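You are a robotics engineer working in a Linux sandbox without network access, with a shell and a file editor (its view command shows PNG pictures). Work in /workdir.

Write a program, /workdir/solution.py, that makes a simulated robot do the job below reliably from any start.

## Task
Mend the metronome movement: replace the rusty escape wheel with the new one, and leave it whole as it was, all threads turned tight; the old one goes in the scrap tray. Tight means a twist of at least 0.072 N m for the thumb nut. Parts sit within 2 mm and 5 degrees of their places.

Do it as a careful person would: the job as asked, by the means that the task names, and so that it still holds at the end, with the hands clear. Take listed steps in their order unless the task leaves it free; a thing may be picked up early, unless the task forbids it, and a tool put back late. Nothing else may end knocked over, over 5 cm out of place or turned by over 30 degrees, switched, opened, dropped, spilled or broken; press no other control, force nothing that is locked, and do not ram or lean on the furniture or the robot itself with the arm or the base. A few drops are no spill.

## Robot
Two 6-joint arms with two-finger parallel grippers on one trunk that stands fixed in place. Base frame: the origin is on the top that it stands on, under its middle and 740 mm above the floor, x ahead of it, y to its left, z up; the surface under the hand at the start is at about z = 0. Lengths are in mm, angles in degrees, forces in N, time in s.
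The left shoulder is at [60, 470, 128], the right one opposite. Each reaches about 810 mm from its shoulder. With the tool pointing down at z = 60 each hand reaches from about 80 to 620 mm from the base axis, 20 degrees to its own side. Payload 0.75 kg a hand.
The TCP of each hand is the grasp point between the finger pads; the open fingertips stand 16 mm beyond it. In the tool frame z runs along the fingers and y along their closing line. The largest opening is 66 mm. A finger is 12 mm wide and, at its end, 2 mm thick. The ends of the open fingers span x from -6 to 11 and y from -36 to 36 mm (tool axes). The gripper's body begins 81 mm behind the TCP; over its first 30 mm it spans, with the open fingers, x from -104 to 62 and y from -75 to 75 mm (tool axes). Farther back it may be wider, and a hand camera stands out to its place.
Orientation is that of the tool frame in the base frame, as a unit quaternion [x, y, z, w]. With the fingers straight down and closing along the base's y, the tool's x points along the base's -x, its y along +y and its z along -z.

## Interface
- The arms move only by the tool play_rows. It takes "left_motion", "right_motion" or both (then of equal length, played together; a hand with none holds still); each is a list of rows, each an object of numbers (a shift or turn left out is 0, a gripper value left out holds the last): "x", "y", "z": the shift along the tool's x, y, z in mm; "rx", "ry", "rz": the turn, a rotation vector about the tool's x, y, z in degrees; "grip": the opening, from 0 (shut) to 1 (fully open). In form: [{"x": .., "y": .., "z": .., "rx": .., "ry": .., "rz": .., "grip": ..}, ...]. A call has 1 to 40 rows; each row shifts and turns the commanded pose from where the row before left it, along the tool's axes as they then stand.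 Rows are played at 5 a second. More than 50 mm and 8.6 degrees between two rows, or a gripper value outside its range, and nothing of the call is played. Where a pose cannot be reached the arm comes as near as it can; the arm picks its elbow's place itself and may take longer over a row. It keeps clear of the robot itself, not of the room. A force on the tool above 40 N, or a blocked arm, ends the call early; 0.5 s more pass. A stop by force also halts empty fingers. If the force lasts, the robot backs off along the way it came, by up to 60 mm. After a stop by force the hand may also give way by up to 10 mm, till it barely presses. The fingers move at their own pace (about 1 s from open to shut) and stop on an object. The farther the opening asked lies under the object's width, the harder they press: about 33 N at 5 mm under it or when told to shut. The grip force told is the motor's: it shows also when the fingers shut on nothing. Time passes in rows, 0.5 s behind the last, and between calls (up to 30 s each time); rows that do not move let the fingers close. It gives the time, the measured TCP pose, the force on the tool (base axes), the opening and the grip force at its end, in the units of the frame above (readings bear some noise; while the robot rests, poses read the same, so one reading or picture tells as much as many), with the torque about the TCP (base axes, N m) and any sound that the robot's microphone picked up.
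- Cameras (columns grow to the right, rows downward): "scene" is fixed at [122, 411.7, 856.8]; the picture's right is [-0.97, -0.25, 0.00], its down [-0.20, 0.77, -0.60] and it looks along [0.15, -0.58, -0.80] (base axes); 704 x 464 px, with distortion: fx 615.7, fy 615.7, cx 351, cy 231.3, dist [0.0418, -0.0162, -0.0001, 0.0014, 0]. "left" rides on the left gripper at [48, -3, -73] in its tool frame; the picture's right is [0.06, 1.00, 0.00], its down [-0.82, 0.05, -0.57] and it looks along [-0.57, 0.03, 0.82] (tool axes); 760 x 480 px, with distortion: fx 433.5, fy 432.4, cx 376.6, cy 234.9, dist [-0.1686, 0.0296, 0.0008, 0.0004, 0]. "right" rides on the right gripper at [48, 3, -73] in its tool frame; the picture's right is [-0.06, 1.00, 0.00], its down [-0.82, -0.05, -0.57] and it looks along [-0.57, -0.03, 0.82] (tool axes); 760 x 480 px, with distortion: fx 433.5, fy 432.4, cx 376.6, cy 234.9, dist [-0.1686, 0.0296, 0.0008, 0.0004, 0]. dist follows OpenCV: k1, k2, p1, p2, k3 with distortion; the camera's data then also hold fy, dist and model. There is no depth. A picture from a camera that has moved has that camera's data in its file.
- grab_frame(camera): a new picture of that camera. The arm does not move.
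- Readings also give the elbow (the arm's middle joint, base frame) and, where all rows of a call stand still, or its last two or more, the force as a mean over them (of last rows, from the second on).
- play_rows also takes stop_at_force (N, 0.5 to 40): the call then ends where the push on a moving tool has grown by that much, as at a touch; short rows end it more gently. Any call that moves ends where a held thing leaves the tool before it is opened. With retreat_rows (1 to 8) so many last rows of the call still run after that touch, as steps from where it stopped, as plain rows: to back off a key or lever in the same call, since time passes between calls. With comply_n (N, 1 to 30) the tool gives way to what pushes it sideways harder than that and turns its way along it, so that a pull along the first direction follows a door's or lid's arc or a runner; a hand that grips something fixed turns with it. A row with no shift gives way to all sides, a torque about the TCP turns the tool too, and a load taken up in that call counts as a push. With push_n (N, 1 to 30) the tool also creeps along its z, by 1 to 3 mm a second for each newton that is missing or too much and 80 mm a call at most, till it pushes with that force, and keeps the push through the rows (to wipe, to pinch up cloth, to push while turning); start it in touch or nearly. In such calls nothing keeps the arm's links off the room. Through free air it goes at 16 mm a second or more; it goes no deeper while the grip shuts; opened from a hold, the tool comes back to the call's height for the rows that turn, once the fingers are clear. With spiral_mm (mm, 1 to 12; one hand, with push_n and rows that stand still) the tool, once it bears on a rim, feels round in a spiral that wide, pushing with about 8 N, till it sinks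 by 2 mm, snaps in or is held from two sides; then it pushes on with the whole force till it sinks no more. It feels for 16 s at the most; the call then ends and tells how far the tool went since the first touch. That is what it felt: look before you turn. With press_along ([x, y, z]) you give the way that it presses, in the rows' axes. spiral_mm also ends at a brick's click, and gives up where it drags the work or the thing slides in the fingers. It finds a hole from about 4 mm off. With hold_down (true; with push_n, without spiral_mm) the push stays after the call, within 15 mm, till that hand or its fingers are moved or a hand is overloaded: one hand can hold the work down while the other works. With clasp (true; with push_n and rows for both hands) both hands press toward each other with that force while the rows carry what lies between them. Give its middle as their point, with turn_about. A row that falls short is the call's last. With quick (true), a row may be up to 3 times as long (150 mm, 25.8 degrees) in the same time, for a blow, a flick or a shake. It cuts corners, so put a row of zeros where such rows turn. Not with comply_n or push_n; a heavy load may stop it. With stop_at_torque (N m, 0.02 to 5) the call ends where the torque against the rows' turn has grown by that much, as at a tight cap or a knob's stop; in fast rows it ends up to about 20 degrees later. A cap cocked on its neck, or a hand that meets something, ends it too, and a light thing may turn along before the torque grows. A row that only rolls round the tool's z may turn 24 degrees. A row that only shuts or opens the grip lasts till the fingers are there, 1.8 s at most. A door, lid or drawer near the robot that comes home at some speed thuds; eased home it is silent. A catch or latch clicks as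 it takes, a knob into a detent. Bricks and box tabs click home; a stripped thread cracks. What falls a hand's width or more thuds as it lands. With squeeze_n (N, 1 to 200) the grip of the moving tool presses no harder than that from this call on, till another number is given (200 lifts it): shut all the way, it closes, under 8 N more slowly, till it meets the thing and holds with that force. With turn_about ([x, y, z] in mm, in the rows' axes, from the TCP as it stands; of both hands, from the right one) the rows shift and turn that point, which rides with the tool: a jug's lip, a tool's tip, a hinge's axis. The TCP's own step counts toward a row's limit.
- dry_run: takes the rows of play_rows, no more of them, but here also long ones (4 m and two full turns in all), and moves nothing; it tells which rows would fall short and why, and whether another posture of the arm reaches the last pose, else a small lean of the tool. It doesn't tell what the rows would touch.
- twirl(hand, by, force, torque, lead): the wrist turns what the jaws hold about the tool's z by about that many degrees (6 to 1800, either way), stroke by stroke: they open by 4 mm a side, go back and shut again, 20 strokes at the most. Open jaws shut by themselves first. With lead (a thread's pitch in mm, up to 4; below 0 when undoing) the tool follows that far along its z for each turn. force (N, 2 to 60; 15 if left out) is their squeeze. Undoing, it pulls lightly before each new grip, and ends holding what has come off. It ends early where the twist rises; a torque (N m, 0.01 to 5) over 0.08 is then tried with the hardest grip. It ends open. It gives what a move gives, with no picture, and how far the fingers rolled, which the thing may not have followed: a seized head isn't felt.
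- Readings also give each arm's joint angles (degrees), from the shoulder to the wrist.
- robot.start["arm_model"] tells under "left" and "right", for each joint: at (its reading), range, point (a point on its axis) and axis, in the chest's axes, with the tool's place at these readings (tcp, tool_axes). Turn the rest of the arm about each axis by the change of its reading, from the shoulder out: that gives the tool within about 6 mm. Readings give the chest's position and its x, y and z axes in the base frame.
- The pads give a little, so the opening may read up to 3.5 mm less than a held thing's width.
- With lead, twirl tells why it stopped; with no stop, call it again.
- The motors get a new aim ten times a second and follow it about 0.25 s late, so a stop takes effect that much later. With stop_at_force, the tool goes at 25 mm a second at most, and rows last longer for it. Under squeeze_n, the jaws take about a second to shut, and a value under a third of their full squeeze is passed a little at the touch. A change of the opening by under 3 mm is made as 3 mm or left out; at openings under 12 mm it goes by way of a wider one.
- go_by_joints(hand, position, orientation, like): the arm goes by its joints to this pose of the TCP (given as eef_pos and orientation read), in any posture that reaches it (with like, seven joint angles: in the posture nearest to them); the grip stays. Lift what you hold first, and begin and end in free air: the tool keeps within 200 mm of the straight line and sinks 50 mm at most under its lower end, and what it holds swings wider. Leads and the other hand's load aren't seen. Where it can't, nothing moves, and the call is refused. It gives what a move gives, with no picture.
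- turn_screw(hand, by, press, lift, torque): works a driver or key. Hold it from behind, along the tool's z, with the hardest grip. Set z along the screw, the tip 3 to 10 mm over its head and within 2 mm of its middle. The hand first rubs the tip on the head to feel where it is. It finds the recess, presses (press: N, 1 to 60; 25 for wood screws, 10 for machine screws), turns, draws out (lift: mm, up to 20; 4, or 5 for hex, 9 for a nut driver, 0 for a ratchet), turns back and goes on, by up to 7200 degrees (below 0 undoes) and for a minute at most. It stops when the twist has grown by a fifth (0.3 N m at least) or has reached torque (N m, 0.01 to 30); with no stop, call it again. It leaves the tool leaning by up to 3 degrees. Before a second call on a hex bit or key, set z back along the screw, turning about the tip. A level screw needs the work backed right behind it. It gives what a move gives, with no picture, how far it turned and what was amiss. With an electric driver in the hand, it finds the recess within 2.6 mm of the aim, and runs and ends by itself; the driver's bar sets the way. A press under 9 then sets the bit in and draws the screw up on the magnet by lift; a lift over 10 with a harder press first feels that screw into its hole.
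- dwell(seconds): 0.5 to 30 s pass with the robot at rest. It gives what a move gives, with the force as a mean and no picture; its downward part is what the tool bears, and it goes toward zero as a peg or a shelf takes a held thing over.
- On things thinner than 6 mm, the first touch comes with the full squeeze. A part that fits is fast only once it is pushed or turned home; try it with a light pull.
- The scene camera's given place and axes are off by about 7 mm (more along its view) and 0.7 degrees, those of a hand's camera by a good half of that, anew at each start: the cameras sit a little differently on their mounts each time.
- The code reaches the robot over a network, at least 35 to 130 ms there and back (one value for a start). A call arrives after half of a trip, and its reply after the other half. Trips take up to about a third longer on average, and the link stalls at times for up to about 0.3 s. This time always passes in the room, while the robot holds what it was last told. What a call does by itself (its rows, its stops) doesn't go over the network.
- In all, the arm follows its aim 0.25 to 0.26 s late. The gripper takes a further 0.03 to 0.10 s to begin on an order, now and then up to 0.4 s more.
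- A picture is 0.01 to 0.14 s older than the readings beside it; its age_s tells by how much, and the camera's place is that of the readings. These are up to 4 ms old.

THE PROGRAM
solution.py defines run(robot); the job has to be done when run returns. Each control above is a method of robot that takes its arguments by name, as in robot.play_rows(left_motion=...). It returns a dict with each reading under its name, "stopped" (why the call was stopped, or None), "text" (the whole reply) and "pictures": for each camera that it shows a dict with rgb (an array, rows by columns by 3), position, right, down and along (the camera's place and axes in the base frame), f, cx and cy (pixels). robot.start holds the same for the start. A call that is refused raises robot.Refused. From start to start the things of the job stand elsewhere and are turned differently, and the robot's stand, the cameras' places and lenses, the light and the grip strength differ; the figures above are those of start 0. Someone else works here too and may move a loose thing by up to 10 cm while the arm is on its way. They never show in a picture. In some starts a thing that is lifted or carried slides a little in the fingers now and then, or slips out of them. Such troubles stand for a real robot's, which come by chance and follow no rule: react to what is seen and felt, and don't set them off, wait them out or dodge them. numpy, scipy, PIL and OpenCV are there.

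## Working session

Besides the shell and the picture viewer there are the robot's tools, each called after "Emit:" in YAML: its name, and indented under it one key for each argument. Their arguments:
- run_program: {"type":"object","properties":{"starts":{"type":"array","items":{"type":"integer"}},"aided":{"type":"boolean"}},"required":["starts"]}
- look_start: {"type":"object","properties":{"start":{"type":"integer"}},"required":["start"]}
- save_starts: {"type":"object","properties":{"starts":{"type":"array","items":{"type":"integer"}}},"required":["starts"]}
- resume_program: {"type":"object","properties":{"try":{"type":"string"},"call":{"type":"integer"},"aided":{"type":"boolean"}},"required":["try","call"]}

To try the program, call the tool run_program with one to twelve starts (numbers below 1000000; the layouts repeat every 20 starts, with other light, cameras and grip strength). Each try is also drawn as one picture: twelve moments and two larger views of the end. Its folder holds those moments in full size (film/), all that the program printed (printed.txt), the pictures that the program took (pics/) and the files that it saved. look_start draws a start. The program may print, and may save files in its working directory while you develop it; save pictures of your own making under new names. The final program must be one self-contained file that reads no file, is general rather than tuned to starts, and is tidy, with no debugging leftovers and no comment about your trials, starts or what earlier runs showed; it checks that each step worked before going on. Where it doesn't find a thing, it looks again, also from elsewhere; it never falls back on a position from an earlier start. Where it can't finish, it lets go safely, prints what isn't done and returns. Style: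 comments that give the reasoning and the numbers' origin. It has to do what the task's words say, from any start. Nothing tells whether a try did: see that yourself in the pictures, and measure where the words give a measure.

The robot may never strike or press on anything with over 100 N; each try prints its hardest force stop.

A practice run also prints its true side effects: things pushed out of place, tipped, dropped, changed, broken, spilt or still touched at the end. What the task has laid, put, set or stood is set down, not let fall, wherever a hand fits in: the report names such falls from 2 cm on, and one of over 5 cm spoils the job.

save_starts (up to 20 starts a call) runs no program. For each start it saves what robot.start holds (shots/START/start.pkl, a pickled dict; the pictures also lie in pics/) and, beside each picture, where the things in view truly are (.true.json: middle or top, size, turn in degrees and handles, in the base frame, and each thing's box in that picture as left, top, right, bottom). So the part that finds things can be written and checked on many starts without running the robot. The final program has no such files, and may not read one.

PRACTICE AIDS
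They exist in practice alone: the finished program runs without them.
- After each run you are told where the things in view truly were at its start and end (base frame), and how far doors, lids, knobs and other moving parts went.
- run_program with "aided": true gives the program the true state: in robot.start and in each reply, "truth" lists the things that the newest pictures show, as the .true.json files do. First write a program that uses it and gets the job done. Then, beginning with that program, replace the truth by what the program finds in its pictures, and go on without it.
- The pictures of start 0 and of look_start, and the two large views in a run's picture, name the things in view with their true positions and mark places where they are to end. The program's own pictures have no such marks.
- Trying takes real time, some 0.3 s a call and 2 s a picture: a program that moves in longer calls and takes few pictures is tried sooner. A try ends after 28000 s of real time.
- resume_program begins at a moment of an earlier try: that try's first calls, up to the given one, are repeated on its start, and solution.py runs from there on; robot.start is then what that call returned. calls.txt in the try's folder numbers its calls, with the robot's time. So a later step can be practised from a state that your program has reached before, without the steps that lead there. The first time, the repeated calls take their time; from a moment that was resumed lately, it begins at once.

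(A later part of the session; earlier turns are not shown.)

```bash
cd /workdir && cat parts/60_job.py build.py dev.py lg ck.py
```

```text
# --------------------------------------------------------------------------------------
# The job.
# --------------------------------------------------------------------------------------

STROKE = 163.0      # degrees either side of the last joint's middle; it can turn by 175
PITCH = 0.7         # mm a turn, that of an M4 thread
NUT_FREE = 63.4     # a nut's height from which it is about to leave its thread


class Job(Bench):
    """Each step can be begun again from whatever a mishap has left."""

    def mend(self):
        self.attempt(self.prepare)
        for part in (*self.nuts[::-1], self.plate):
            self.attempt(self.set_aside, part)
        self.attempt(self.scrap)
        for part in (self.new, self.plate, *self.nuts):
            self.attempt(self.refit, part)
        self.attempt(self.inspect)

    def attempt(self, step, *parts, tries=6):
        for count in range(1, tries + 1):
            try:
                log("STEP", step.__name__, *[p.name for p in parts], count, "t", self.arm.reply["t"])
                checkpoint(self, "_".join([step.__name__, *[str(self.parts.index(p)) for p in parts], str(count)]))
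                if count > 1:
                    self.recover()
                return step(*parts)
            except Trouble as trouble:
                log("TROUBLE", trouble)
                print(f"{trouble}; {'trying again' if count < tries else 'giving up'}")
                if count == tries:
                    raise

    def recover(self):
        """Gets the hand clear, and takes stock."""
        arm, part = self.arm, self.held
        if part and arm.width < part.width - 4:
            part.pose, self.held = arm.tool @ self.hold, None
            part.pose[2, 3] = BOARD
        if not self.held:
            arm.open(arm.width + 9)
        arm.calibration.jolt(2, 2)
        self.rise()
        if self.movement.pose is None:
            self.find_movement()

    def over(self, part):
        """The point above a part's place in the movement that the hand must reach."""
        return carry(self.arm.place, (*(part.home + part.grip)[:2], HOVER))

    def prepare(self):
        """Nothing is taken apart before the new wheel and the tray have been seen."""
        if self.movement.pose is None:
            first = self.arm_for(self.around)
            for self.arm in sorted(self.arms, key=lambda arm: arm is first):
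                self.park() if self.arm is not first else None
            self.find_movement()
        self.use(self.arm_for(*map(self.over, self.nuts)))
        self.find(self.tray)
        self.find(self.new)

    # ---- Taking apart

    def set_aside(self, part):
        """Takes a nut or the plate off, and parks it on the board."""
        if not part.fitted and not self.held:
            self.find(part)
            if not part.fitted and FRAME.distance(carry(inverse(self.arm.place), [part.middle * (1, 1, 0) + 20 * UP])) > 0:
                return                              # it has come to lie beside the movement
        if part.fitted:
            self.use(self.arm_for(self.over(part)))
            if part in self.nuts:
                self.unscrew(part)
        spot = self.free_spot(part, [self.arm])
        if not self.held:
            self.draw(part) if part.fitted else self.pick(part)
        self.put(self.carry_to([spot]))

    def reach_for(self, part, yaw, across):
        """Brings the open fingers about a part in the movement."""
        arm = self.arm

        def goal(height):
            self.things()
            return shift(z=height) @ part.grasp(yaw)
        self.travel(goal(22), part.width + 8)
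        self.sight(part)
        arm.move(goal(9), 40)
        arm.settle(goal(8), across + 0.3, 1.5)
        self.sight()
        arm.move(goal(0), 20)
        arm.settle(goal(0), across, 0.8)
        self.things()

    def yaw_over(self, part):
        """The first of the part's yaws that the wrist can take there, its middle one for a nut."""
        arm, point = self.arm, self.over(part)
        if part in self.nuts:
            return arm.bearing(point)
        yaws = [heading(arm.place[:3, 0]) + yaw for yaw in part.yaws]
        return next(yaw for yaw in yaws if abs(wrap(yaw - arm.bearing(point))) < 155)

    def draw(self, part):
        """Lifts a part straight off its pin."""
        arm = self.arm
        self.reach_for(part, self.yaw_over(part), 0.7)
        rise = part.tip + 4 - part.at[2]
        self.close(part)
        self.look(None, "held")
        start = arm.tool
        for height in np.linspace(0, rise, int(rise / 12) + 2)[1:]:
            arm.move(shift(z=height) @ start, 15, free=False)
        arm.calibration.jolt(0.5, 0.5)
        self.sight()

    def regrip(self, nut, roll):
        """Opens the fingers, rolls them round the nut, and measures its height."""
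        arm = self.arm
        arm.open(nut.width + 8)
        arm.twist(carry(arm.place, nut.at), roll)
        arm.calibration.jolt(0.2, 0.3)
        self.sight(nut)
        self.things()
        arm.settle(nut.grasp(arm.yaw_for(nut.middle, roll)), 1.2, 1, PAD)

    def turn(self, nut, roll, squeeze, **options):
        """Grips the nut and turns it; False if its torque ended the turn."""
        arm = self.arm
        arm.shut(squeeze)
        if abs(arm.width - nut.width + 0.5) > 3:
            raise Trouble(f"the fingers missed {nut.name}")
        before = arm.q[5]
        done = arm.twist(carry(arm.place, nut.at), roll, free=False, **options)
        nut.at[2] = np.clip(nut.at[2] + (arm.q[5] - before) / 360 * PITCH, nut.home[2], NUT_FREE + 0.7)
        log("turn", nut.name, before, arm.q[5], done, "w", arm.width, arm.reply[arm.side + "_grip_force"], arm.reply[arm.side + "_ft_torque"])
        return done

    def unscrew(self, nut):
        """Turns a nut until it is seen at the thread's end, and then nearly two turns more."""
        arm, spare = self.arm, 2
        self.reach_for(nut, arm.yaw_for(self.over(nut), -STROKE), 1.2)
        for _ in range(16):
            spare -= nut.at[2] > NUT_FREE
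            self.turn(nut, STROKE, 28 if nut.at[2] < nut.home[2] + 0.4 else nut.squeeze)
            if spare == 0:
                return arm.open(nut.width + 8)
            self.regrip(nut, -STROKE)
        raise Trouble(f"{nut.name} does not come loose")

    def bring(self, part, destination):
        """Gets the part upright into a hand that reaches the destination (a point for each arm). If
        it lies on its side, or no one arm reaches both, it is stood on the board in between."""
        for _ in range(5):
            if not self.held:
                if not part.fitted:
                    self.find(part)
                    if part.fitted and part is not self.old:
                        return
                source = self.over(part) if part.fitted else carry(part.pose, part.grip) + PAD[2] * UP
                arm = self.arm_for(source, destination())
                if arm is not self.arm:
                    self.use(arm)
                    if not part.fitted:
                        self.find(part)
                self.draw(part) if part.fitted else self.pick(part)
            if self.arm.spare(destination()) > 3 and 180 - tilt(self.hold) < 6:
                return
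            self.put(self.carry_to([self.free_spot(part, self.arms)]))
        raise Trouble(f"{part.name} cannot be taken up as it must")

    def in_tray(self):
        x, y, z = carry(inverse(self.tray.pose), self.old.middle)
        return abs(x) < 47 and abs(y) < 37 and z < TRAY_RIM + 10

    def scrap(self):
        """Sets the rusty wheel down in the tray, 22 mm or more from its walls."""
        def spots():
            return carry(self.tray.pose, [(0, 0, TRAY_FLOOR)] + [(*c, TRAY_FLOOR) for c in box(0, 0, 24, 14)])

        def destination():
            return max(spots() + 31 * UP, key=self.arm.spare)
        if not self.old.fitted and not self.held:
            self.find(self.old)
        self.find(self.tray)
        if self.old.fitted or self.held or not self.in_tray():
            self.bring(self.old, destination)
            above = self.carry_to(spots())
            self.travel(self.arm.within_reach(shift(z=TRAVEL - above[2, 3]) @ above))
            fit = locate([self.look(self.tray, "tray")], TRAY, self.tray.pose, (3, 3, 1, 0.5, 0.5, 2), 12)
            log("tray", fit.share, fit.shown, offset(inverse(self.tray.pose) @ fit.T))
            if fit.share < 0.5:
                raise Trouble("the scrap tray is not where it was")
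            self.tray.pose = fit.T
            self.put(self.carry_to(spots()))
            self.find(self.old)
            if not self.in_tray():
                raise Trouble("the rusty wheel is not in the tray")

    # ---- Putting together

    def refit(self, part):
        arm = self.arm
        if not part.fitted:
            self.bring(part, lambda: self.over(part))
        if self.held:
            self.thread(part)
        if part in self.nuts:
            self.screw_down(part)

    def thread(self, part):
        """Sets the held part over its pin and lowers it. If it lands on the pin's tip, it is lifted
        and tried again, in the end a little to each side."""
        arm = self.arm
        yaw = arm.yaw_for(self.over(part), STROKE) if part in self.nuts else self.yaw_over(part)

        def goal(height, aside=(0, 0)):
            place = carry(arm.place, (*part.home[:2], height)) + rotation((0, 0, yaw)) @ (*aside, 0)
            if part.round:
                return self.standing(hand(place, yaw), place)
            return pose(arm.place[:3, :3], place) @ inverse(self.hold)
        if part is self.plate:                      # it hides what is under it, so look from beside
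            self.travel(max((shift(z=TRAVEL - HOVER) @ goal(part.tip + 12) @ shift(y=y) for y in (-95, 95)),
                            key=lambda T: arm.spare(T[:3, 3])))
            arm.calibration.jolt(0.5, 0.5)
            self.sight()
        self.travel(goal(part.tip + 12))
        self.sight()
        for aside in ((0, 0), (0, 0), (0.9, 0), (-0.9, 0), (0, 0.9), (0, -0.9), (1.7, 0), (-1.7, 0)):
            arm.move(goal(part.tip + 3.5, aside), 30)
            self.sight()
            arm.settle(arm.raised(goal(part.tip, aside), 2), 0.45, 0.9, self.hold[:3, 3])
            log("hover", part.name, aside, offset(inverse(arm.place @ shift(*part.home[:2], part.tip)) @ arm.tool @ self.hold))
            if arm.sink(goal(part.tip - 3.5)[2, 3]):
                break
            log("blocked", offset(inverse(arm.place @ shift(*part.home[:2], part.tip)) @ arm.tool @ self.hold))
            arm.calibration.jolt(0.5, 0.3)
        else:
            raise Trouble(f"{part.name} does not go on its pin")
        rest = NUT_FREE + 0.6 if part in self.nuts else part.home[2]
        for height in np.arange(part.tip - 8, rest + 1.5, -8):
            arm.move(goal(height), 12, free=False)
        arm.sink(goal(rest - 2.5)[2, 3], 3)
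        log("rest", part.name, offset(inverse(arm.place @ shift(*part.home)) @ arm.tool @ self.hold))
        part.at = np.r_[part.home[:2], rest]
        if part in self.nuts:
            self.held = None                        # the fingers stay shut for the first turn
            self.turn(part, -STROKE, 10, press=0.7, stop_at_torque=0.05)
            return
        self.let_go()
        arm.calibration.jolt(0.5, 0.5)
        self.sight(part)
        if part.at[2] > part.home[2] + 1.3:
            self.things()
            part.at = None
            raise Trouble(f"{part.name} has not gone down")

    def screw_down(self, nut):
        """Runs the nut down with a light grip, which slips at its seat, and then tightens it. The stop
        is set to 1.6 times the 0.072 N m asked; a grip of 28 N slips at about 0.19, short of harm."""
        arm = self.arm
        if norm(carry(arm.tool, PAD) - carry(arm.place, nut.at + nut.grip)) > 5:
            self.use(self.arm_for(self.over(nut)))
            arm = self.arm
            self.reach_for(nut, arm.yaw_for(self.over(nut), STROKE), 1.2)
        for _ in range(16):
            self.regrip(nut, STROKE)
            if nut.at[2] > nut.home[2] + 0.35:
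                self.turn(nut, -STROKE, 10, press=0.7, stop_at_torque=0.05)
            elif not self.turn(nut, -50, 28, pace=6, stop_at_torque=0.115):
                self.tight.append(nut)
                return arm.open(nut.width + 8)
        raise Trouble(f"{nut.name} does not run down")

    def inspect(self):
        """A last look at every part."""
        for part in (self.plate, *self.nuts):
            self.travel(self.arm.viewing(self.over(part) * (1, 1, 0) + PLATE_TOP * UP, TRAVEL), OPENING)
            self.sight(part)
            if part.at[2] > part.home[2] + (0.5 if part in self.nuts else 1.3):
                raise Trouble(f"{part.name} is not seated")
        self.scrap()

    def leave(self):
        """Sets down what is held, and takes the hand away."""
        self.recover()
        if self.held:
            self.put(self.carry_to([self.free_spot(self.held, [self.arm])]))
        self.park()


def run(robot):
    job = Job(robot)
    job.tight = []
    try:
        job.mend()
        print("The movement is mended.")
    except Trouble as trouble:
        print(f"Not done: {trouble}.")
    job.leave()
import glob,sys
LOG='''

_log=[]
def log(*a):
    with np.printoptions(precision=2,suppress=True,linewidth=200):
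        s=' '.join(str(round(x,3) if isinstance(x,float) else x) for x in a)
    open('log.txt','a').write(s+'\\n')
def odd(reply):
    return [l for l in reply['text'].split('\\n') if l and not l.startswith(('left_','right_','chest','t:','left joints','right joints'))] or ''
def keep(name,obj):
    import pickle
    pickle.dump(obj,open(name+'.pkl','wb'))
_n=[0]
def snap(job,pic,tag='m'):
    a=job.arm; _n[0]+=1
    keep('s%03d_%s'%(_n[0],tag),dict(png=cv2.imencode('.png',pic.rgb,[cv2.IMWRITE_PNG_COMPRESSION,1])[1],focal=pic.focal,centre=pic.centre,dist=pic.dist,eye=pic.eye,tool=a.tool,place=a.place,w=a.width,q=a.q,side=a.side,hold=getattr(job,'hold',None) if job.held else None,held=job.held.name if job.held else None)); log('snap',_n[0],tag); return pic
def checkpoint(job,tag):
    import pickle
    names={id(v):k for k,v in globals().items() if (isinstance(v,type) and v.__module__==__name__) or isinstance(v,Shape) or k in ('brass','red','rust','knurled')}
    names[id(job.robot)]='robot'
    class P(pickle.Pickler):
        def persistent_id(self,o): return names.get(id(o))
    P(open('ck_'+tag+'.pkl','wb')).dump(job); log('CHECKPOINT',tag,'t',job.arm.reply['t'])
def load(robot,f):
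    import pickle
    class U(pickle.Unpickler):
        def persistent_load(self,k): return robot if k=='robot' else globals()[k]
    return U(open('/workdir/runs/'+f+'.pkl','rb')).load()
'''
src=''.join(open(f).read() for f in sorted(glob.glob('parts/[0-8]*.py')))+LOG+''.join(open(f).read() for f in sys.argv[1:])
open('solution.py','w').write(src)
compile(src,'solution.py','exec')
import glob,pickle,sys,time
for f in sorted(glob.glob('/workdir/parts/[0-8]*.py')): exec(compile(open(f).read(),f,'exec'))
from mont import mont
np.set_printoptions(precision=2,suppress=True,linewidth=200)
def log(*a): pass
def overlay(pic,items,box=None,s=2):
    box=box or (0,0,pic.width,pic.height); x0,y0,x1,y1=[int(v) for v in box]; x0=max(x0,0);y0=max(y0,0)
    im=cv2.resize(pic.rgb[y0:y1,x0:x1,::-1],None,fx=s,fy=s,interpolation=cv2.INTER_CUBIC)
    for shape,T in items:
        pts,px,n=pic.visible(shape,T)
        if len(pts)==0: continue
        g,st=pic.nearest_edges(px,n,2)
        for (u,v),a,b in zip(px,g,st):
            cv2.circle(im,(int(((u-x0+.5)*s-.5)*16),int(((v-y0+.5)*s-.5)*16)),14,(0,255,0) if b>0 and abs(a)<1 else (255,0,255),-1,cv2.LINE_AA,4)
    return im
def around(pic,point,r,s,items=()):
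    c=pic.project(np.array([point],float))[0]; c=np.clip(c,r,(pic.width-r,pic.height-r)); return overlay(pic,items,(c[0]-r,c[1]-r,c[0]+r,c[1]+r),s)
def loadsnap(f):
    d=pickle.load(open(f,'rb')); rgb=cv2.imdecode(d['png'],1)
    p=Picture(dict(rgb=rgb,f=d['focal'][0],fy=d['focal'][1],cx=d['centre'][0],cy=d['centre'][1],dist=d['dist']),d['eye'],[(finger_solids(d['w']),d['tool'])])
    p.d=d; p.tool=d['tool']; p.place=d['place']; p.file=f; return p
def snaps(run,pat='*'): return [loadsnap(f) for f in sorted(glob.glob(f'/workdir/runs/{run if run[-1]!="/" else run[:-1]}{"*" if run[-1]!="/" else ""}/s[0-9]*_{pat}.pkl'))]
def snap(run,n): return loadsnap(glob.glob('/workdir/runs/%s*/s%03d_*.pkl'%(run,n))[0])
def crop(p,box,s): return overlay(p,[],box,s)
#!/bin/bash
grep -vE "^   x|^play|joints allow" runs/$1*/log.txt | cut -c1-${2:-230}
import sys
r='runs/'+sys.argv[1]; calls=[l.split() for l in open(r+'/calls.txt')]
for l in open(r+'/log.txt'):
    if l.startswith('CHECKPOINT'):
        _,tag,_,t=l.split(); k=[i for i,c in enumerate(calls) if abs(float(c[1])-float(t))<.15 and c[3]!='grab_frame']
        k=k[-1]
        while k+1<len(calls) and calls[k+1][3]=='grab_frame': k+=1
        print(tag,t,'call',calls[k][0])
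```

```bash
cd /workdir && python build.py
```

```text
(no output)
```

Emit:
run_program:
  starts: [4]

```text
start 4: the program ran to its end; ended at 1344 s after 671 calls; force stops 0; side effects: none; picture: runs/027_start4/film.png
truly, at the start (base frame, mm): spring barrel middle [300.0, 90.0, 45.0], turned -90.0 degrees; new wheel middle [260.0, -23.0, 25.0], turned -144.0 degrees; front plate middle [300.0, 70.0, 66.0], turned -90.0 degrees; thumb nut middle [279.0, 108.0, 66.0], turned -90.0 degrees; thumb nut middle [321.0, 108.0, 66.0], turned -90.0 degrees; thumb nut middle [281.0, 31.0, 66.0], turned -90.0 degrees; rusty escape wheel middle [304.0, 51.0, 45.0], turned -90.0 degrees; scrap tray top [380.0, -65.0, 17.0], turned -90.0 degrees; scrap tray middle [380.0, -65.0, 23.0], turned -90.0 degrees; metronome case middle [388.0, -192.0, 58.0], turned 0.0 degrees; movement frame middle [300.0, 70.0, 41.0], turned -90.0 degrees; metronome workboard middle [335.0, 70.0, 13.0], turned -90.0 degrees; metronome leaflet middle [611.0, 29.0, 133.0], turned -93.0 degrees
truly, at the end (base frame, mm): spring barrel middle [300.0, 90.0, 45.0], turned -90.0 degrees; front plate middle [301.0, 69.0, 66.0], turned -90.0 degrees; thumb nut middle [278.0, 168.0, 19.0], turned -97.0 degrees; thumb nut middle [222.0, 96.0, 19.0], turned 155.0 degrees; thumb nut middle [281.0, 31.0, 70.0], turned -154.0 degrees; rusty escape wheel middle [378.0, -66.0, 29.0], turned -78.0 degrees; scrap tray top [380.0, -65.0, 17.0], turned -90.0 degrees; metronome case middle [409.0, -203.0, 58.0], turned 0.0 degrees; teal t-shirt middle [308.0, -581.0, 32.0], its own corners (two of the hem, then the upper outer ends) [[229.0, -585.0, 1.0], [301.0, -577.0,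 1.0], [358.0, -679.0, 1.0], [253.0, -504.0, 1.0]], the middle of its top edge [392.0, -603.0, 5.0], 20% lying open; movement frame middle [300.0, 70.0, 41.0], turned -90.0 degrees; scrap tray middle [380.0, -65.0, 23.0], turned -90.0 degrees; metronome workboard middle [335.0, 70.0, 13.0], turned -90.0 degrees
stopped in row 4 (left hand): the held thing left the tool; the commanded pose is now the measured one; trying again
thumb nut 1 is not on its pin; trying again
thumb nut 1 is not on its pin; trying again
thumb nut 1 is not on its pin; trying again
thumb nut 1 is not on its pin; trying again
thumb nut 1 is not on its pin; trying again
thumb nut 1 is not on its pin; giving up
Not done: thumb nut 1 is not on its pin.
```

```bash
cd /workdir && ./lg 027 200 | grep -v "^snap" | head -330
```

```text
STEP prepare 1 t 0.0
CHECKPOINT prepare_1 t 0.0
seat 0.96
movement? [308.  68.  13.] 0.844 1037 [299.55  84.83  -3.44]
sight 0.748 838 sigma [5.73 2.36 1.71 0.53 0.51 0.5 ] moved [-0.33  0.09  1.43  0.4  -0.21  0.15]
sight 0.798 771 sigma [1.17 1.13 1.24 0.79 0.72 0.5 ] moved [ 0.11  0.06  0.37  0.52  0.11 -0.02]
sight 0.815 762 sigma [1.   1.   1.04 0.5  0.51 0.5 ] moved [ 0.42 -0.07  0.19 -0.2  -0.23  0.02]
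sight 0.754 852 sigma [1.   1.06 1.11 0.5  0.5  0.5 ] moved [ 0.56 -0.32  0.12 -0.01 -0.21 -0.02]
sight 0.752 838 sigma [1.  1.  1.  0.5 0.5 0.5] moved [-0.32  0.17 -0.17  0.39 -0.01  0.26]
examine the scrap tray [398. -80.  13.] 0 0.0 0 [0. 0. 0.] 0.0
examined the scrap tray 0.664 623 [387.78 -63.47  12.5 ] 0.481 89.748
examine the new wheel [272. -42.  13.] 0 0.0 0 [0. 0. 0.] 0.0
examine the new wheel [272. -42.  13.] 66 0.686 634 [268.93 -22.58  13.1 ] 0.209
examine the new wheel [272. -42.  13.] 160 0.686 634 [268.93 -22.58  13.1 ] 0.209
examined the new wheel 0.686 634 [268.93 -22.58  13.1 ] 0.209 36.321
STEP set_aside thumb nut 3 1 t 68.5
CHECKPOINT set_aside_2_1 t 68.5
sight 0.766 579 sigma [1.  1.  1.  0.5 0.5 0.5] moved [ 0.62  0.01  0.7   0.3  -0.12 -0.04]
gauge thumb nut 3 0.702 68 [ 0.03  0.01  0.17 -0.   -0.   -0.  ]
settle 0 [-0.44 -0.18 -1.27  0.18  0.09  0.11]
sight 0.721 612 sigma [1.  1.  1.  0.5 0.5 0.5] moved [ 0.03  0.06 -0.13  0.12  0.11 -0.08]
settle 0 [-0.34 -0.84 -0.63  0.1   0.15  0.05]
turn thumb nut 3 -162.815 162.6 True w 13.0 23.8 [0.04, -0.15, -0.05]
sight 0.696 491 sigma [1.   1.   1.   0.5  0.5  0.61] moved [-0.09  0.15  0.13  0.09  0.07  0.08]
gauge thumb nut 3 0.692 68 [-0.03 -0.04  0.24 -0.    0.   -0.  ]
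settle 3 [-0.03 -0.91 -0.23 -0.06 -0.16 -0.43]
turn thumb nut 3 -162.599 162.783 True w 13.0 24.1 [-0.16, -0.12, 0.02]
sight 0.681 492 sigma [1.   1.   1.   0.5  0.5  0.63] moved [-0.09 -0.08 -0.29  0.19  0.2  -0.15]
gauge thumb nut 3 0.687 68 [ 0.08  0.1   0.78  0.   -0.   -0.  ]
settle 0 [ 0.29  0.24 -0.13  0.22  0.02 -0.33]
turn thumb nut 3 -162.917 162.895 True w 13.3 14.8 [0.24, 0.14, -0.01]
sight 0.691 489 sigma [1.   1.   1.   0.5  0.5  0.63] moved [ 0.04  0.02  0.23  0.06 -0.03  0.03]
gauge thumb nut 3 0.64 68 [ 0.07  0.03  1.74  0.   -0.   -0.  ]
settle 0 [ 0.3   0.39  0.36  0.29  0.19 -0.16]
turn thumb nut 3 -162.916 162.512 True w 13.3 15.0 [0.11, -0.05, -0.09]
sight 0.692 513 sigma [1.   1.   1.   0.5  0.5  0.63] moved [ 0.05  0.01 -0.24  0.13  0.16 -0.03]
gauge thumb nut 3 0.658 68 [ 0.05  0.03  2.02  0.   -0.   -0.  ]
settle 0 [-0.36  0.87  0.2   0.53  0.33 -0.4 ]
turn thumb nut 3 -162.775 162.613 True w 13.3 14.0 [0.2, 0.11, -0.04]
sight 0.685 503 sigma [1.   1.   1.   0.5  0.5  0.63] moved [ 0.04  0.04  0.09  0.02 -0.02  0.05]
gauge thumb nut 3 0.658 68 [ 0.02 -0.04  2.75 -0.    0.   -0.  ]
settle 0 [0.14 0.65 0.31 0.5  0.21 0.14]
turn thumb nut 3 -163.003 162.525 True w 13.3 14.7 [-0.06, -0.08, -0.09]
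sight 0.687 524 sigma [1.   1.   1.   0.5  0.5  0.63] moved [ 0.04 -0.35  0.15 -0.06 -0.05  0.02]
gauge thumb nut 3 0.647 68 [ 0.03 -0.    3.19 -0.    0.   -0.  ]
settle 0 [-0.16  0.97  0.3   0.85  0.13 -0.49]
turn thumb nut 3 -162.674 162.924 True w 13.3 14.2 [-0.19, -0.14, -0.05]
sight 0.703 519 sigma [1.   1.   1.   0.5  0.5  0.63] moved [-0.29  0.18  0.    0.02 -0.01  0.06]
gauge thumb nut 3 0.606 68 [ 0.04 -0.    3.17  0.   -0.   -0.  ]
settle 0 [ 0.55  0.7   0.19  0.8  -0.1  -0.63]
turn thumb nut 3 -162.691 162.825 True w 13.3 15.8 [-0.17, -0.21, -0.04]
sight 0.7 516 sigma [1.   1.   1.   0.5  0.5  0.63] moved [ 0.25 -0.06  0.07  0.02 -0.07 -0.07]
gauge thumb nut 3 0.627 68 [ 0.01 -0.03  3.68 -0.    0.   -0.  ]
settle 4 [ 1.03  0.38 -0.78  0.39 -0.42 -0.33]
turn thumb nut 3 -163.002 162.171 True w 13.3 14.9 [-0.12, -0.12, -0.06]
sight 0.7 537 sigma [1.   1.   1.   0.5  0.5  0.63] moved [ 0.16  0.14  0.    0.02 -0.03  0.01]
gauge thumb nut 3 0.668 68 [ 0.1   0.19  3.74  0.01 -0.    0.  ]
settle 0 [ 0.1   0.68 -0.64  0.77 -0.48 -0.53]
turn thumb nut 3 -163.486 162.8 True w 13.3 14.2 [0.06, -0.06, -0.01]
spot thumb nut 3 2 [232.  94.  13.]
sight 0.807 361 sigma [1.  1.  1.  0.5 0.5 0.5] moved [ 0.09 -0.35 -0.01 -0.22  0.17 -0.03]
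gauge thumb nut 3 0.658 68 [ 0.03  0.03  3.69  0.   -0.    0.  ]
settle 1 [ 0.17  0.91  0.64 -0.33 -0.07  0.13]
sight 0.734 430 sigma [1.  1.  1.  0.5 0.5 0.5] moved [ 0.    0.14 -0.23 -0.05  0.11  0.05]
settle 9 [ 0.19  0.88  0.29  0.06 -0.01 -0.27]
hold thumb nut 3 13.9 tight 0.603 40 [ 0.42 -0.36 -0.   -0.   -0.   -0.  ] wide 0.67 [ 0.31 -0.27  0.3   1.2   0.37 -0.  ]
hold thumb nut 3 13.9 tight 0.534 40 [ 0.24 -0.32  0.03 -0.01 -0.01 -0.  ] wide 0.565 [ 0.19 -0.27  0.42  0.66  1.02 -0.01]
sight 0.782 368 sigma [1.02 1.02 1.   0.5  0.5  1.01] moved [ 0.11  0.13 -0.04 -0.05  0.06  0.01]
roomiest thumb nut 3 16 (np.float64(9.84130832266481), 10)
settle 0 [-0.49  0.63 -1.41 -0.02  0.25 -0.06]
sink 11.412 0.0 3.668
sink 7.744 0.0 4.025
sink 3.72 0.0 1.408
STEP set_aside thumb nut 2 1 t 251.2
CHECKPOINT set_aside_1_1 t 251.2
sight 0.942 160 sigma [1.  1.  1.  0.5 0.5 0.5] moved [-0.   -0.52 -0.31  0.52  0.18 -0.12]
gauge thumb nut 2 0.714 68 [-0.02 -0.03  0.51 -0.    0.   -0.  ]
settle 0 [ 0.15 -0.96 -1.08 -0.09  0.09 -0.13]
sight 0.854 238 sigma [1.  1.  1.  0.5 0.5 0.5] moved [-0.12  0.01 -0.52  0.43  0.05 -0.15]
settle 0 [ 0.39 -0.7  -0.45 -0.21 -0.05  0.17]
turn thumb nut 2 -162.991 163.027 True w 13.3 13.3 [-0.05, -0.09, -0.05]
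sight 0.881 161 sigma [1.   1.   1.   0.5  0.5  0.62] moved [-0.24  0.17 -0.02  0.39 -0.42  0.08]
gauge thumb nut 2 0.666 68 [ 0.09  0.11  1.09  0.   -0.    0.  ]
settle 0 [-0.15 -0.17 -0.82 -0.1  -0.16 -0.4 ]
turn thumb nut 2 -163.007 162.708 True w 13.3 14.9 [-0.12, -0.22, -0.08]
sight 0.884 162 sigma [1.   1.   1.   0.5  0.5  0.65] moved [-0.26 -0.12  0.13  0.31 -0.59 -0.19]
gauge thumb nut 2 0.66 68 [ 0.08  0.13  1.53  0.   -0.    0.  ]
settle 1 [ 0.55 -0.17  0.51  0.17 -0.42 -0.64]
turn thumb nut 2 -162.595 162.488 True w 13.3 14.9 [-0.13, -0.16, -0.06]
sight 0.844 186 sigma [1.   1.   1.   0.5  0.5  0.65] moved [-0.11 -0.05  0.09  0.21 -0.23  0.01]
gauge thumb nut 2 0.646 68 [ 0.1   0.14  2.18  0.   -0.    0.  ]
settle 2 [-0.38  0.38 -0.96 -0.03 -0.36 -0.45]
turn thumb nut 2 -162.684 162.994 True w 13.3 14.6 [-0.05, -0.12, -0.06]
sight 0.906 175 sigma [1.   1.   1.   0.5  0.5  0.63] moved [ 0.05  0.28 -0.1   0.16  0.24 -0.03]
gauge thumb nut 2 0.715 68 [ 0.04  0.06  2.52  0.   -0.    0.  ]
settle 2 [-1.04  0.35 -0.68 -0.02  0.04 -0.71]
turn thumb nut 2 -162.49 162.595 True w 13.3 14.3 [-0.05, -0.16, -0.05]
sight 0.921 161 sigma [1.   1.   1.   0.5  0.5  0.64] moved [-0.07 -0.11 -0.38  0.16  0.13 -0.19]
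gauge thumb nut 2 0.677 68 [ 0.06  0.1   2.95  0.   -0.    0.  ]
settle 0 [ 0.72  0.34 -0.21  0.02 -0.42 -0.51]
turn thumb nut 2 -162.996 162.808 True w 13.3 14.6 [-0.11, -0.12, -0.07]
sight 0.899 162 sigma [1.   1.   1.   0.5  0.5  0.64] moved [-0.23 -0.4  -0.    0.28 -0.8  -0.24]
gauge thumb nut 2 0.676 68 [ 0.11  0.16  4.05  0.   -0.    0.  ]
settle 0 [-0.03 -0.28  0.22 -0.01 -0.43 -0.44]
turn thumb nut 2 -163.009 162.822 True w 13.3 15.2 [-0.07, -0.15, -0.08]
sight 0.896 164 sigma [1.   1.   1.   0.5  0.5  0.65] moved [-0.01  0.05 -0.02  0.25 -0.71 -0.19]
gauge thumb nut 2 0.672 68 [ 0.06  0.06  3.9   0.   -0.   -0.  ]
settle 0 [-0.1   0.76 -0.38  0.32 -0.56 -0.8 ]
turn thumb nut 2 -162.999 162.807 True w 13.3 14.7 [0.04, -0.08, -0.07]
spot thumb nut 2 2 [288. 166.  13.]
sight 0.729 518 sigma [1.  1.  1.  0.5 0.5 0.5] moved [-0.12  0.03 -0.11 -0.15 -0.19  0.2 ]
gauge thumb nut 2 0.599 68 [ 0.1   0.06  3.54  0.   -0.    0.  ]
settle 0 [-0.24  0.61 -0.21 -0.16  0.   -0.02]
sight 0.674 522 sigma [1.  1.  1.  0.5 0.5 0.5] moved [ 0.17 -0.08  0.04 -0.12  0.23  0.01]
settle 4 [-0.4   0.44  0.51 -0.17 -0.05  0.1 ]
hold thumb nut 2 13.9 tight 0.666 41 [ 0.27 -0.64  0.01 -0.01  0.   -0.  ] wide 0.69 [ 0.03 -0.33  0.6   0.55  0.83  0.  ]
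hold thumb nut 2 13.9 tight 0.558 41 [ 0.17 -0.4   0.02  0.   -0.01 -0.  ] wide 0.578 [ 0.09 -0.41  0.27  0.8   1.17  0.  ]
sight 0.717 416 sigma [1.03 1.03 1.   0.5  0.5  1.01] moved [-0.15 -0.23  0.49  0.29  0.67 -0.09]
roomiest thumb nut 2 16 (np.float64(9.925391428580932), 10)
settle 0 [-0.42 -0.47 -0.36 -0.04  0.04  0.26]
sink 10.359 0.0 3.078
sink 7.281 0.0 2.099
STEP set_aside thumb nut 1 1 t 401.4
CHECKPOINT set_aside_0_1 t 401.4
sight 0.807 478 sigma [1.  1.  1.  0.5 0.5 0.5] moved [ 0.4   0.19 -0.07 -0.18  0.35  0.19]
gauge thumb nut 1 0.647 68 [-0.04 -0.02  0.25  0.   -0.    0.  ]
settle 0 [-0.01 -1.16  0.67 -0.1  -0.1   0.1 ]
sight 0.757 509 sigma [1.  1.  1.  0.5 0.5 0.5] moved [0.05 0.07 0.07 0.07 0.23 0.13]
settle 6 [-0.07 -0.2   0.79 -0.04  0.15  0.25]
turn thumb nut 1 -163.289 162.687 True w 13.9 25.2 [0.07, 0.0, -0.06]
sight 0.756 422 sigma [1.   1.   1.   0.5  0.5  0.61] moved [-0.06 -0.24  0.39  0.11  0.19  0.07]
gauge thumb nut 1 0.685 68 [ 0.04  0.03  1.15  0.    0.   -0.  ]
settle 0 [ 0.43 -0.08  0.8  -0.03  0.12 -0.06]
turn thumb nut 1 -162.686 162.804 True w 13.3 14.1 [-0.21, -0.11, 0.0]
sight 0.76 410 sigma [1.   1.   1.   0.5  0.5  0.63] moved [ 0.1   0.28 -0.06 -0.05  0.17  0.09]
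gauge thumb nut 1 0.688 68 [-0.02  0.02  1.63 -0.    0.    0.  ]
settle 1 [ 0.    0.74  0.46  0.23  0.05 -0.5 ]
turn thumb nut 1 -162.397 162.804 True w 13.3 14.6 [0.2, 0.04, -0.02]
sight 0.755 425 sigma [1.   1.   1.   0.5  0.5  0.63] moved [-0.12 -0.22  0.45  0.13  0.18  0.03]
gauge thumb nut 1 0.666 68 [ 0.06  0.01  2.41 -0.    0.   -0.  ]
settle 0 [ 0.08 -0.04  0.44  0.06  0.12  0.04]
turn thumb nut 1 -162.883 162.902 True w 13.3 14.6 [0.34, 0.03, -0.07]
sight 0.755 422 sigma [1.   1.   1.   0.5  0.5  0.63] moved [-0.03 -0.07  0.23  0.14  0.2  -0.04]
gauge thumb nut 1 0.702 68 [ 0.01  0.04  2.81  0.   -0.    0.  ]
settle 0 [ 0.19  0.63  0.74  0.24  0.2  -0.07]
turn thumb nut 1 -162.992 162.985 True w 13.3 13.9 [-0.04, 0.03, -0.01]
sight 0.74 423 sigma [1.   1.   1.   0.5  0.5  0.63] moved [ 0.24 -0.4   0.35  0.13  0.11  0.02]
gauge thumb nut 1 0.671 68 [ 0.05  0.04  3.61  0.   -0.    0.  ]
settle 1 [ 0.74 -0.83  0.74  0.08 -0.09 -0.15]
turn thumb nut 1 -162.802 162.617 True w 13.3 14.0 [-0.2, -0.1, -0.01]
sight 0.756 426 sigma [1.   1.   1.   0.5  0.5  0.63] moved [-0.06  0.02  0.13  0.19  0.12  0.18]
gauge thumb nut 1 0.648 68 [ 0.07  0.06  3.95  0.   -0.    0.  ]
settle 0 [-0.23  0.75  0.62  0.65  0.08 -0.45]
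turn thumb nut 1 -162.81 162.775 True w 13.3 14.2 [-0.22, -0.17, -0.05]
spot thumb nut 1 1 [234. 138.  13.]
sight 0.799 366 sigma [1.  1.  1.  0.5 0.5 0.5] moved [ 0.03  0.56  0.22  0.1  -0.14 -0.14]
gauge thumb nut 1 0.7 68 [-0.01 -0.03  3.94  0.    0.    0.  ]
settle 12 [ 0.64 -0.42  2.22 -0.21 -0.24  0.19]
sight 0.704 417 sigma [1.  1.  1.  0.5 0.5 0.5] moved [-0.07  0.02 -0.29 -0.04 -0.11 -0.07]
settle 5 [-0.25 -0.48  0.14 -0.13  0.03 -0.34]
hold thumb nut 1 13.9 tight 0.587 40 [ 0.33 -0.29 -0.01  0.02  0.02  0.  ] wide 0.606 [ 0.21 -0.16  0.14  0.77  1.04  0.  ]
hold thumb nut 1 13.9 tight 0.552 40 [ 0.11 -0.39  0.01  0.02  0.01  0.  ] wide 0.578 [ 0.08 -0.44 -0.23  0.66  2.08 -0.  ]
sight 0.741 345 sigma [1.02 1.02 1.   0.5  0.5  1.02] moved [ 0.24  0.29  0.1  -0.27 -0.13 -0.26]
roomiest thumb nut 1 17 (np.float64(9.971910327328883), 10)
settle 0 [ 0.08  0.23 -1.93  0.29  0.09  0.18]
sink 11.934 0.0 4.165
sink 7.769 0.0 3.757
sink 4.012 0.0 2.083
STEP set_aside the front plate 1 t 563.8
CHECKPOINT set_aside_3_1 t 563.8
spot the front plate 2 [426.  96.  13.]
sight 0.987 54 sigma [1.  1.  1.  0.5 0.5 0.5] moved [-0.49  0.23 -0.02  0.14  0.11 -0.06]
gauge the front plate 0.773 267 [-0.29 -0.06 -0.24  0.   -0.   -0.18]
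settle 0 [-0.65  0.16  0.26 -0.09  0.   -0.1 ]
sight 0.806 292 sigma [1.  1.  1.  0.5 0.5 0.5] moved [-0.37 -0.19  0.37  0.28  0.35  0.06]
settle 16 [-0.42  1.11 -0.83  0.33 -0.04  0.19]
hold the front plate 13.3 tight 0.817 202 [ 0.11 -0.07  0.15 -0.18  0.34 -0.18] wide 0.825 [ 0.11 -0.05  0.13 -0.22  0.51 -0.15]
hold the front plate 13.3 tight 0.791 202 [ 0.12 -0.01  0.13 -0.28  0.34 -0.2 ] wide 0.788 [ 0.12  0.01  0.1  -0.32  0.55 -0.17]
sight 0.0 0 sigma [1.03 1.03 1.   0.5  0.5  1.02] moved [0. 0. 0. 0. 0. 0.]
roomiest the front plate 16 (np.float64(9.944226205735083), 10)
settle 0 [ 0.24  1.06  2.    0.01 -0.21 -0.18]
sink 7.997 0.0 4.516
sink 3.48 0.0 0.642
STEP scrap 1 t 621.5
CHECKPOINT scrap_1 t 621.5
examine the scrap tray [387.81 -63.3   32.49] 0 0.715 660 [388.62 -64.95  12.32] 0.71
examined the scrap tray 0.715 660 [388.62 -64.95  12.32] 0.71 89.799
sight 0.757 275 sigma [1.23 1.23 1.   0.5  0.5  1.04] moved [-0.14  0.   -0.4  -0.01  0.17 -0.06]
gauge the rusty wheel 0.665 302 [-0.03  0.06  0.1  -0.    0.    0.28]
settle 6 [-0.03 -0.3  -0.62  0.1   0.15  0.06]
sight 0.685 563 sigma [1.  1.  1.  0.5 0.5 0.5] moved [ 0.28  0.01 -0.17  0.01  0.06 -0.07]
settle 0 [ 0.19  0.33 -0.23  0.13  0.1   0.03]
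hold the rusty wheel 22.0 tight 0.644 231 [-0.15  0.21  0.14 -0.11 -0.05  0.05] wide 0.655 [-0.25  0.47  0.65 -0.02 -0.44  0.14]
hold the rusty wheel 22.0 tight 0.615 230 [-0.14  0.31  0.14 -0.25 -0.06  0.05] wide 0.658 [-0.23  0.46  0.61 -2.26 -0.84 -0.08]
sight 0.77 304 sigma [1.09 1.09 1.   0.5  0.5  1.02] moved [-0.03  0.14  0.02 -0.05 -0.   -0.05]
hold the rusty wheel 22.0 tight 0.608 230 [-0.18  0.3   0.16 -0.24 -0.11 -0.14] wide 0.656 [-0.27  0.5   0.67 -1.74 -0.81 -0.06]
hold the rusty wheel 22.0 tight 0.598 230 [-0.15  0.29  0.14 -0.23 -0.11 -0.1 ] wide 0.644 [-0.22  0.4   0.49 -2.03 -0.59 -0.14]
hold the rusty wheel 22.0 tight 0.602 230 [-0.19  0.32  0.14 -0.22 -0.07 -0.2 ] wide 0.651 [-0.25  0.45  0.56 -2.19 -0.64 -0.22]
hold the rusty wheel 21.7 tight 0.491 229 [-0.17  0.38  0.13 -0.16 -0.06 -0.18] wide 0.529 [-0.32  0.69  0.9  -1.1  -0.85 -0.08]
TROUBLE stopped in row 4 (left hand): the held thing left the tool; the commanded pose is now the measured one
STEP scrap 2 t 673.5
CHECKPOINT scrap_2 t 673.5
examine the rusty wheel [236.72 118.94  33.8 ] 0 0.181 618 [230.    99.79  11.22] 0.33
examine the rusty wheel [236.72 118.94  33.8 ] 66 0.0 0 [0. 0. 0.] 0.0
examine the rusty wheel [236.72 118.94  33.8 ] 160 0.505 418 [285.07 150.8   15.71] 73.621
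examined the rusty wheel 0.505 418 [285.07 150.8   15.71] 73.621 -12.588
examine the rusty wheel [134. 114.  13.] 0 0.191 523 [252.43 119.83  14.44] 0.274
examine the rusty wheel [134. 114.  13.] 66 0.537 628 [131.8  106.86 -14.15] 0.437
examine the rusty wheel [134. 114.  13.] 160 0.537 628 [131.8  106.86 -14.15] 0.437
examined the rusty wheel 0.648 430 [128.5  109.49  22.59] 166.18 114.322
examine the scrap tray [388.56 -64.72  32.32] 0 0.663 660 [388.92 -65.38  12.1 ] 1.145
examined the scrap tray 0.663 660 [388.92 -65.38  12.1 ] 1.145 89.707
examine the rusty wheel [132.27 106.25   2.39] 0 0.665 431 [128.48 109.13  22.73] 166.193
examine the rusty wheel [132.27 106.25   2.39] 66 0.665 431 [128.48 109.13  22.73] 166.193
examine the rusty wheel [132.27 106.25   2.39] 160 0.665 431 [128.48 109.13  22.73] 166.193
examined the rusty wheel 0.665 431 [128.48 109.13  22.73] 166.193 114.309
seat 0.964
movement? [292.  70.  13.] 0.793 908 [288.4   71.4   -1.45]
sight 0.815 776 sigma [8.98 3.42 2.49 0.72 0.8  0.5 ] moved [ 1.39 -0.57  1.24  0.06  0.28  0.11]
sight 0.761 830 sigma [1.13 1.15 1.22 0.81 0.81 0.5 ] moved [-0.1  -0.32 -0.28  0.09  0.11 -0.2 ]
sight 0.746 842 sigma [1.   1.   1.06 0.54 0.52 0.5 ] moved [ 0.07  0.18  0.57 -0.01 -0.59  0.2 ]
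sight 0.698 760 sigma [1.08 1.42 1.07 0.5  0.5  0.5 ] moved [-0.19 -0.73 -0.65 -0.    0.14 -0.2 ]
sight 0.733 778 sigma [1.  1.  1.  0.5 0.5 0.5] moved [ 0.13 -0.16 -0.34  0.18 -0.04 -0.16]
examine the rusty wheel [132.25 105.9    2.53] 0 0.54 431 [132.12 106.13  20.32] 166.252
examine the rusty wheel [132.25 105.9    2.53] 66 0.581 630 [135.5  102.81 -16.63] 0.387
examine the rusty wheel [132.25 105.9    2.53] 160 0.581 630 [135.5  102.81 -16.63] 0.387
examined the rusty wheel 0.581 630 [135.5  102.81 -16.63] 0.387 29.068
roomiest the rusty wheel 49 (np.float64(9.691898182454375), 10)
pick the rusty wheel 0.482 309 [ 0.21 -0.48  0.07  0.02 -0.04  0.17]
pick the rusty wheel 0.475 300 [ 0.26  0.27  0.17  0.01 -0.03  0.25]
settle 9 [-0.36  0.48 -1.02 -0.01  0.16  0.01]
hold the rusty wheel 22.3 tight 0.471 235 [ 0.23 -0.04  0.01 -0.01 -0.01 -0.03] wide 0.475 [ 0.21 -0.06  0.05 -0.09 -0.06 -0.06]
roomiest the rusty wheel 80 (np.float64(9.892233965341738), 10)
hold the rusty wheel 22.3 tight 0.429 235 [ 0.2  -0.02 -0.01 -0.04 -0.    0.14] wide 0.427 [ 0.09 -0.1   0.23 -0.54  0.49  0.23]
tray 0.586 166 [-7.93  0.19 -0.63  0.11 -0.02 -1.09]
roomiest the rusty wheel 80 (np.float64(9.8933754131731), 10)
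settle 2 [ 0.81  1.25 -1.55 -0.08 -0.52  0.01]
sink 11.552 0.0 3.161
sink 8.39 0.0 3.271
sink 5.119 0.0 1.835
examine the rusty wheel [387.46 -74.59  36.77] 0 0.338 622 [386.55 -79.09  13.  ] 1.34
examine the rusty wheel [387.46 -74.59  36.77] 66 0.579 632 [386.7  -74.48   2.05] 0.232
examine the rusty wheel [387.46 -74.59  36.77] 160 0.579 632 [386.7  -74.48   2.05] 0.232
examined the rusty wheel 0.579 632 [386.7  -74.48   2.05] 0.232 15.803
STEP refit the new wheel 1 t 848.6
CHECKPOINT refit_5_1 t 848.6
examine the new wheel [268.86 -22.54  33.9 ] 0 0.67 631 [269.98 -29.29  12.99] 0.354
examine the new wheel [268.86 -22.54  33.9 ] 66 0.67 631 [269.98 -29.29  12.99] 0.354
examine the new wheel [268.86 -22.54  33.9 ] 160 0.67 631 [269.98 -29.29  12.99] 0.354
examined the new wheel 0.67 631 [269.98 -29.29  12.99] 0.354 34.955
movement? [312.  44.  13.] 0.828 899 [309.47  68.32  -1.44]
sight 0.786 791 sigma [1.18 1.12 1.   0.5  0.5  0.5 ] moved [ 0.07  0.08 -0.2  -0.2  -0.07 -0.02]
examine the new wheel [269.89 -29.38  33.79] 0 0.764 626 [269.53 -23.68  12.66] 0.377
examine the new wheel [269.89 -29.38  33.79] 66 0.764 626 [269.53 -23.68  12.66] 0.377
examine the new wheel [269.89 -29.38  33.79] 160 0.764 626 [269.53 -23.68  12.66] 0.377
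examined the new wheel 0.764 626 [269.53 -23.68  12.66] 0.377 36.239
roomiest the new wheel 60 (np.float64(9.428585507319479), 10)
pick the new wheel 0.748 308 [ 0.15 -0.13  0.33 -0.02  0.08  0.14]
pick the new wheel 0.771 295 [0.34 0.18 0.25 0.03 0.05 0.07]
settle 8 [-0.15  0.43 -0.65  0.18 -0.02 -0.01]
hold the new wheel 22.0 tight 0.807 231 [-0.2  -0.05  0.07  0.01  0.02 -0.37] wide 0.815 [-0.09  0.    0.27  0.15 -0.19 -0.35]
hold the new wheel 22.0 tight 0.781 231 [-0.23 -0.07  0.07  0.05 -0.04 -0.25] wide 0.782 [-0.03  0.03  0.42  0.54 -0.44 -0.32]
sight 0.772 338 sigma [1.  1.  1.  0.5 0.5 0.5] moved [ 0.18  0.71 -0.09 -0.1   0.07 -0.09]
hold the new wheel 22.0 tight 0.787 231 [-0.22 -0.06  0.06  0.04 -0.07 -0.3 ] wide 0.791 [ 0.    0.05  0.46  0.48 -0.57 -0.33]
sight 0.763 321 sigma [1.  1.  1.  0.5 0.5 0.5] moved [-0.11 -0.   -0.3  -0.04  0.02 -0.05]
settle 9 [-0.31  0.26 -0.77  0.    0.04  0.14]
hover the new wheel (0, 0) [ 0.48 -0.54  2.8  -0.31  0.04 89.53]
sink 6.319 0.0 2.369
sink 3.949 2.0 6.293
sink 7.021 0.0 3.567
sink 3.454 0.0 0.385
sink 3.069 2.0 0.093
rest the new wheel [-0.06 -0.08  0.5   0.41 -0.07 89.86]
sight 0.753 273 sigma [1.03 1.04 1.   0.5  0.5  1.01] moved [ 0.04 -0.11 -0.29  0.04  0.11  0.04]
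gauge the new wheel 0.756 304 [-0.17 -0.04  0.36 -0.    0.   70.1 ]
STEP refit the front plate 1 t 947.4
CHECKPOINT refit_3_1 t 947.4
examine the front plate [424.87  95.1   14.94] 0 0.865 1105 [424.79  94.98  12.05] 0.269
examined the front plate 0.865 1105 [424.79  94.98  12.05] 0.269 -39.466
roomiest the front plate 9 (np.float64(9.93810803243261), 10)
pick the front plate 0.885 300 [-0.12  0.19  0.85 -0.28 -0.16 -0.21]
pick the front plate 0.86 254 [ 0.15  0.   -0.01 -0.15 -0.08 -0.05]
settle 2 [ 0.    0.47  0.11 -0.01 -0.19  0.15]
hold the front plate 13.3 tight 0.832 199 [-0.14 -0.03  0.14  0.23 -0.03 -0.09] wide 0.835 [-0.16 -0.06  0.17  0.31 -0.05 -0.06]
hold the front plate 13.3 tight 0.819 201 [-0.14  0.    0.11  0.19  0.17 -0.14] wide 0.822 [-0.15 -0.01  0.1   0.23  0.3  -0.07]
sight 0.744 252 sigma [1.42 1.3  1.   0.5  0.5  1.06] moved [-0.19 -0.13 -0.28 -0.02  0.02 -0.06]
hold the front plate 13.3 tight 0.828 201 [-0.14  0.01  0.13  0.13  0.22 -0.1 ] wide 0.83 [-0.14 -0.02  0.13  0.19  0.32 -0.06]
sight 0.0 0 sigma [1.  1.  1.  0.5 0.5 0.5] moved [0. 0. 0. 0. 0. 0.]
hold the front plate 13.3 tight 0.828 201 [-0.13 -0.    0.13  0.14  0.2  -0.1 ] wide 0.83 [-0.13 -0.01  0.12  0.18  0.32 -0.06]
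sight 0.0 0 sigma [1.  1.  1.  0.5 0.5 0.5] moved [0. 0. 0. 0. 0. 0.]
settle 7 [-0.07  0.02  0.41 -0.27  0.07 -0.31]
hover the front plate (0, 0) [ 0.24 -0.28  1.61  0.05 -0.22  0.31]
sink 5.18 0.0 1.903
sink 3.277 2.0 2.46
sink 0.817 2.0 3.138
sink 4.153 0.0 1.109
sink 3.044 2.0 0.326
rest the front plate [ 0.45 -0.32  0.26  0.1   0.17 -0.15]
sight 0.974 55 sigma [1.35 1.38 1.   0.5  0.5  1.1 ] moved [ 0.08  0.42  0.07  0.18  0.01 -0.06]
gauge the front plate 0.643 273 [ 0.26 -0.49  0.51 -0.05 -0.02  0.62]
STEP refit thumb nut 1 1 t 1009.6
CHECKPOINT refit_0_1 t 1009.6
examine thumb nut 1 [233.04 139.34  22.98] 0 0.869 136 [232.91 140.09  12.27] 1.001
examine thumb nut 1 [233.04 139.34  22.98] 90 0.869 136 [232.91 140.09  12.27] 1.001
examine thumb nut 1 [233.04 139.34  22.98] 180 0.869 136 [232.91 140.09  12.27] 1.001
examined thumb nut 1 0.869 136 [232.91 140.09  12.27] 1.001 2.209
roomiest thumb nut 1 65 (np.float64(9.287743884606613), 10)
pick thumb nut 1 0.74 68 [-0.02 -0.16  0.04  0.01  0.01 -0.  ]
pick thumb nut 1 0.592 68 [-0.09 -0.28  0.03  0.05  0.   -0.  ]
settle 0 [-0.06  0.24 -0.53 -0.01  0.15  0.15]
hold thumb nut 1 13.9 tight 0.644 39 [ 0.68  0.05  0.05  0.   -0.01 -0.  ] wide 0.645 [ 0.49  0.03  0.33 -0.33  0.39 -0.  ]
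hold thumb nut 1 13.9 tight 0.61 39 [ 0.51 -0.05  0.01  0.    0.02  0.  ] wide 0.613 [ 0.71 -0.07 -0.28 -0.32  0.22  0.  ]
sight 0.691 404 sigma [1.44 1.4  1.   0.5  0.5  1.11] moved [ 0.96 -0.37  0.23  0.93  1.35 -0.19]
hold thumb nut 1 13.9 tight 0.619 39 [ 0.55  0.01 -0.02 -0.01  0.02  0.  ] wide 0.633 [ 0.78 -0.06 -0.41 -0.66  0.34 -0.  ]
sight 0.689 398 sigma [1.  1.  1.  0.5 0.5 0.5] moved [-0.17 -0.22  0.37  0.75  0.91 -0.05]
settle 11 [-0.1   0.14 -1.04 -0.18  0.04 -0.1 ]
hover thumb nut 1 (0, 0) [  0.24  -0.41   3.1   -0.17  -0.07 100.82]
sink 6.593 0.0 4.587
sink 2.006 0.0 0.076
sink 1.93 2.0 -0.013
sink 1.943 4.0 2.091
sink 3.852 0.0 -0.253
sink 4.105 2.0 0.193
rest thumb nut 1 [  1.27  -3.03   5.4    0.16  -0.13 100.83]
turn thumb nut 1 163.403 -162.614 True w 13.6 10.5 [-0.19, -0.03, 0.0]
sight 0.665 408 sigma [1.   1.   1.   0.5  0.5  0.62] moved [ 0.12  0.14 -0.12  0.95  0.58 -0.11]
gauge thumb nut 1 0.137 68 [ 0.02 -0.    4.58  0.   -0.   -0.  ]
TROUBLE thumb nut 1 is not on its pin
STEP refit thumb nut 1 2 t 1084.2
CHECKPOINT refit_0_2 t 1084.2
```

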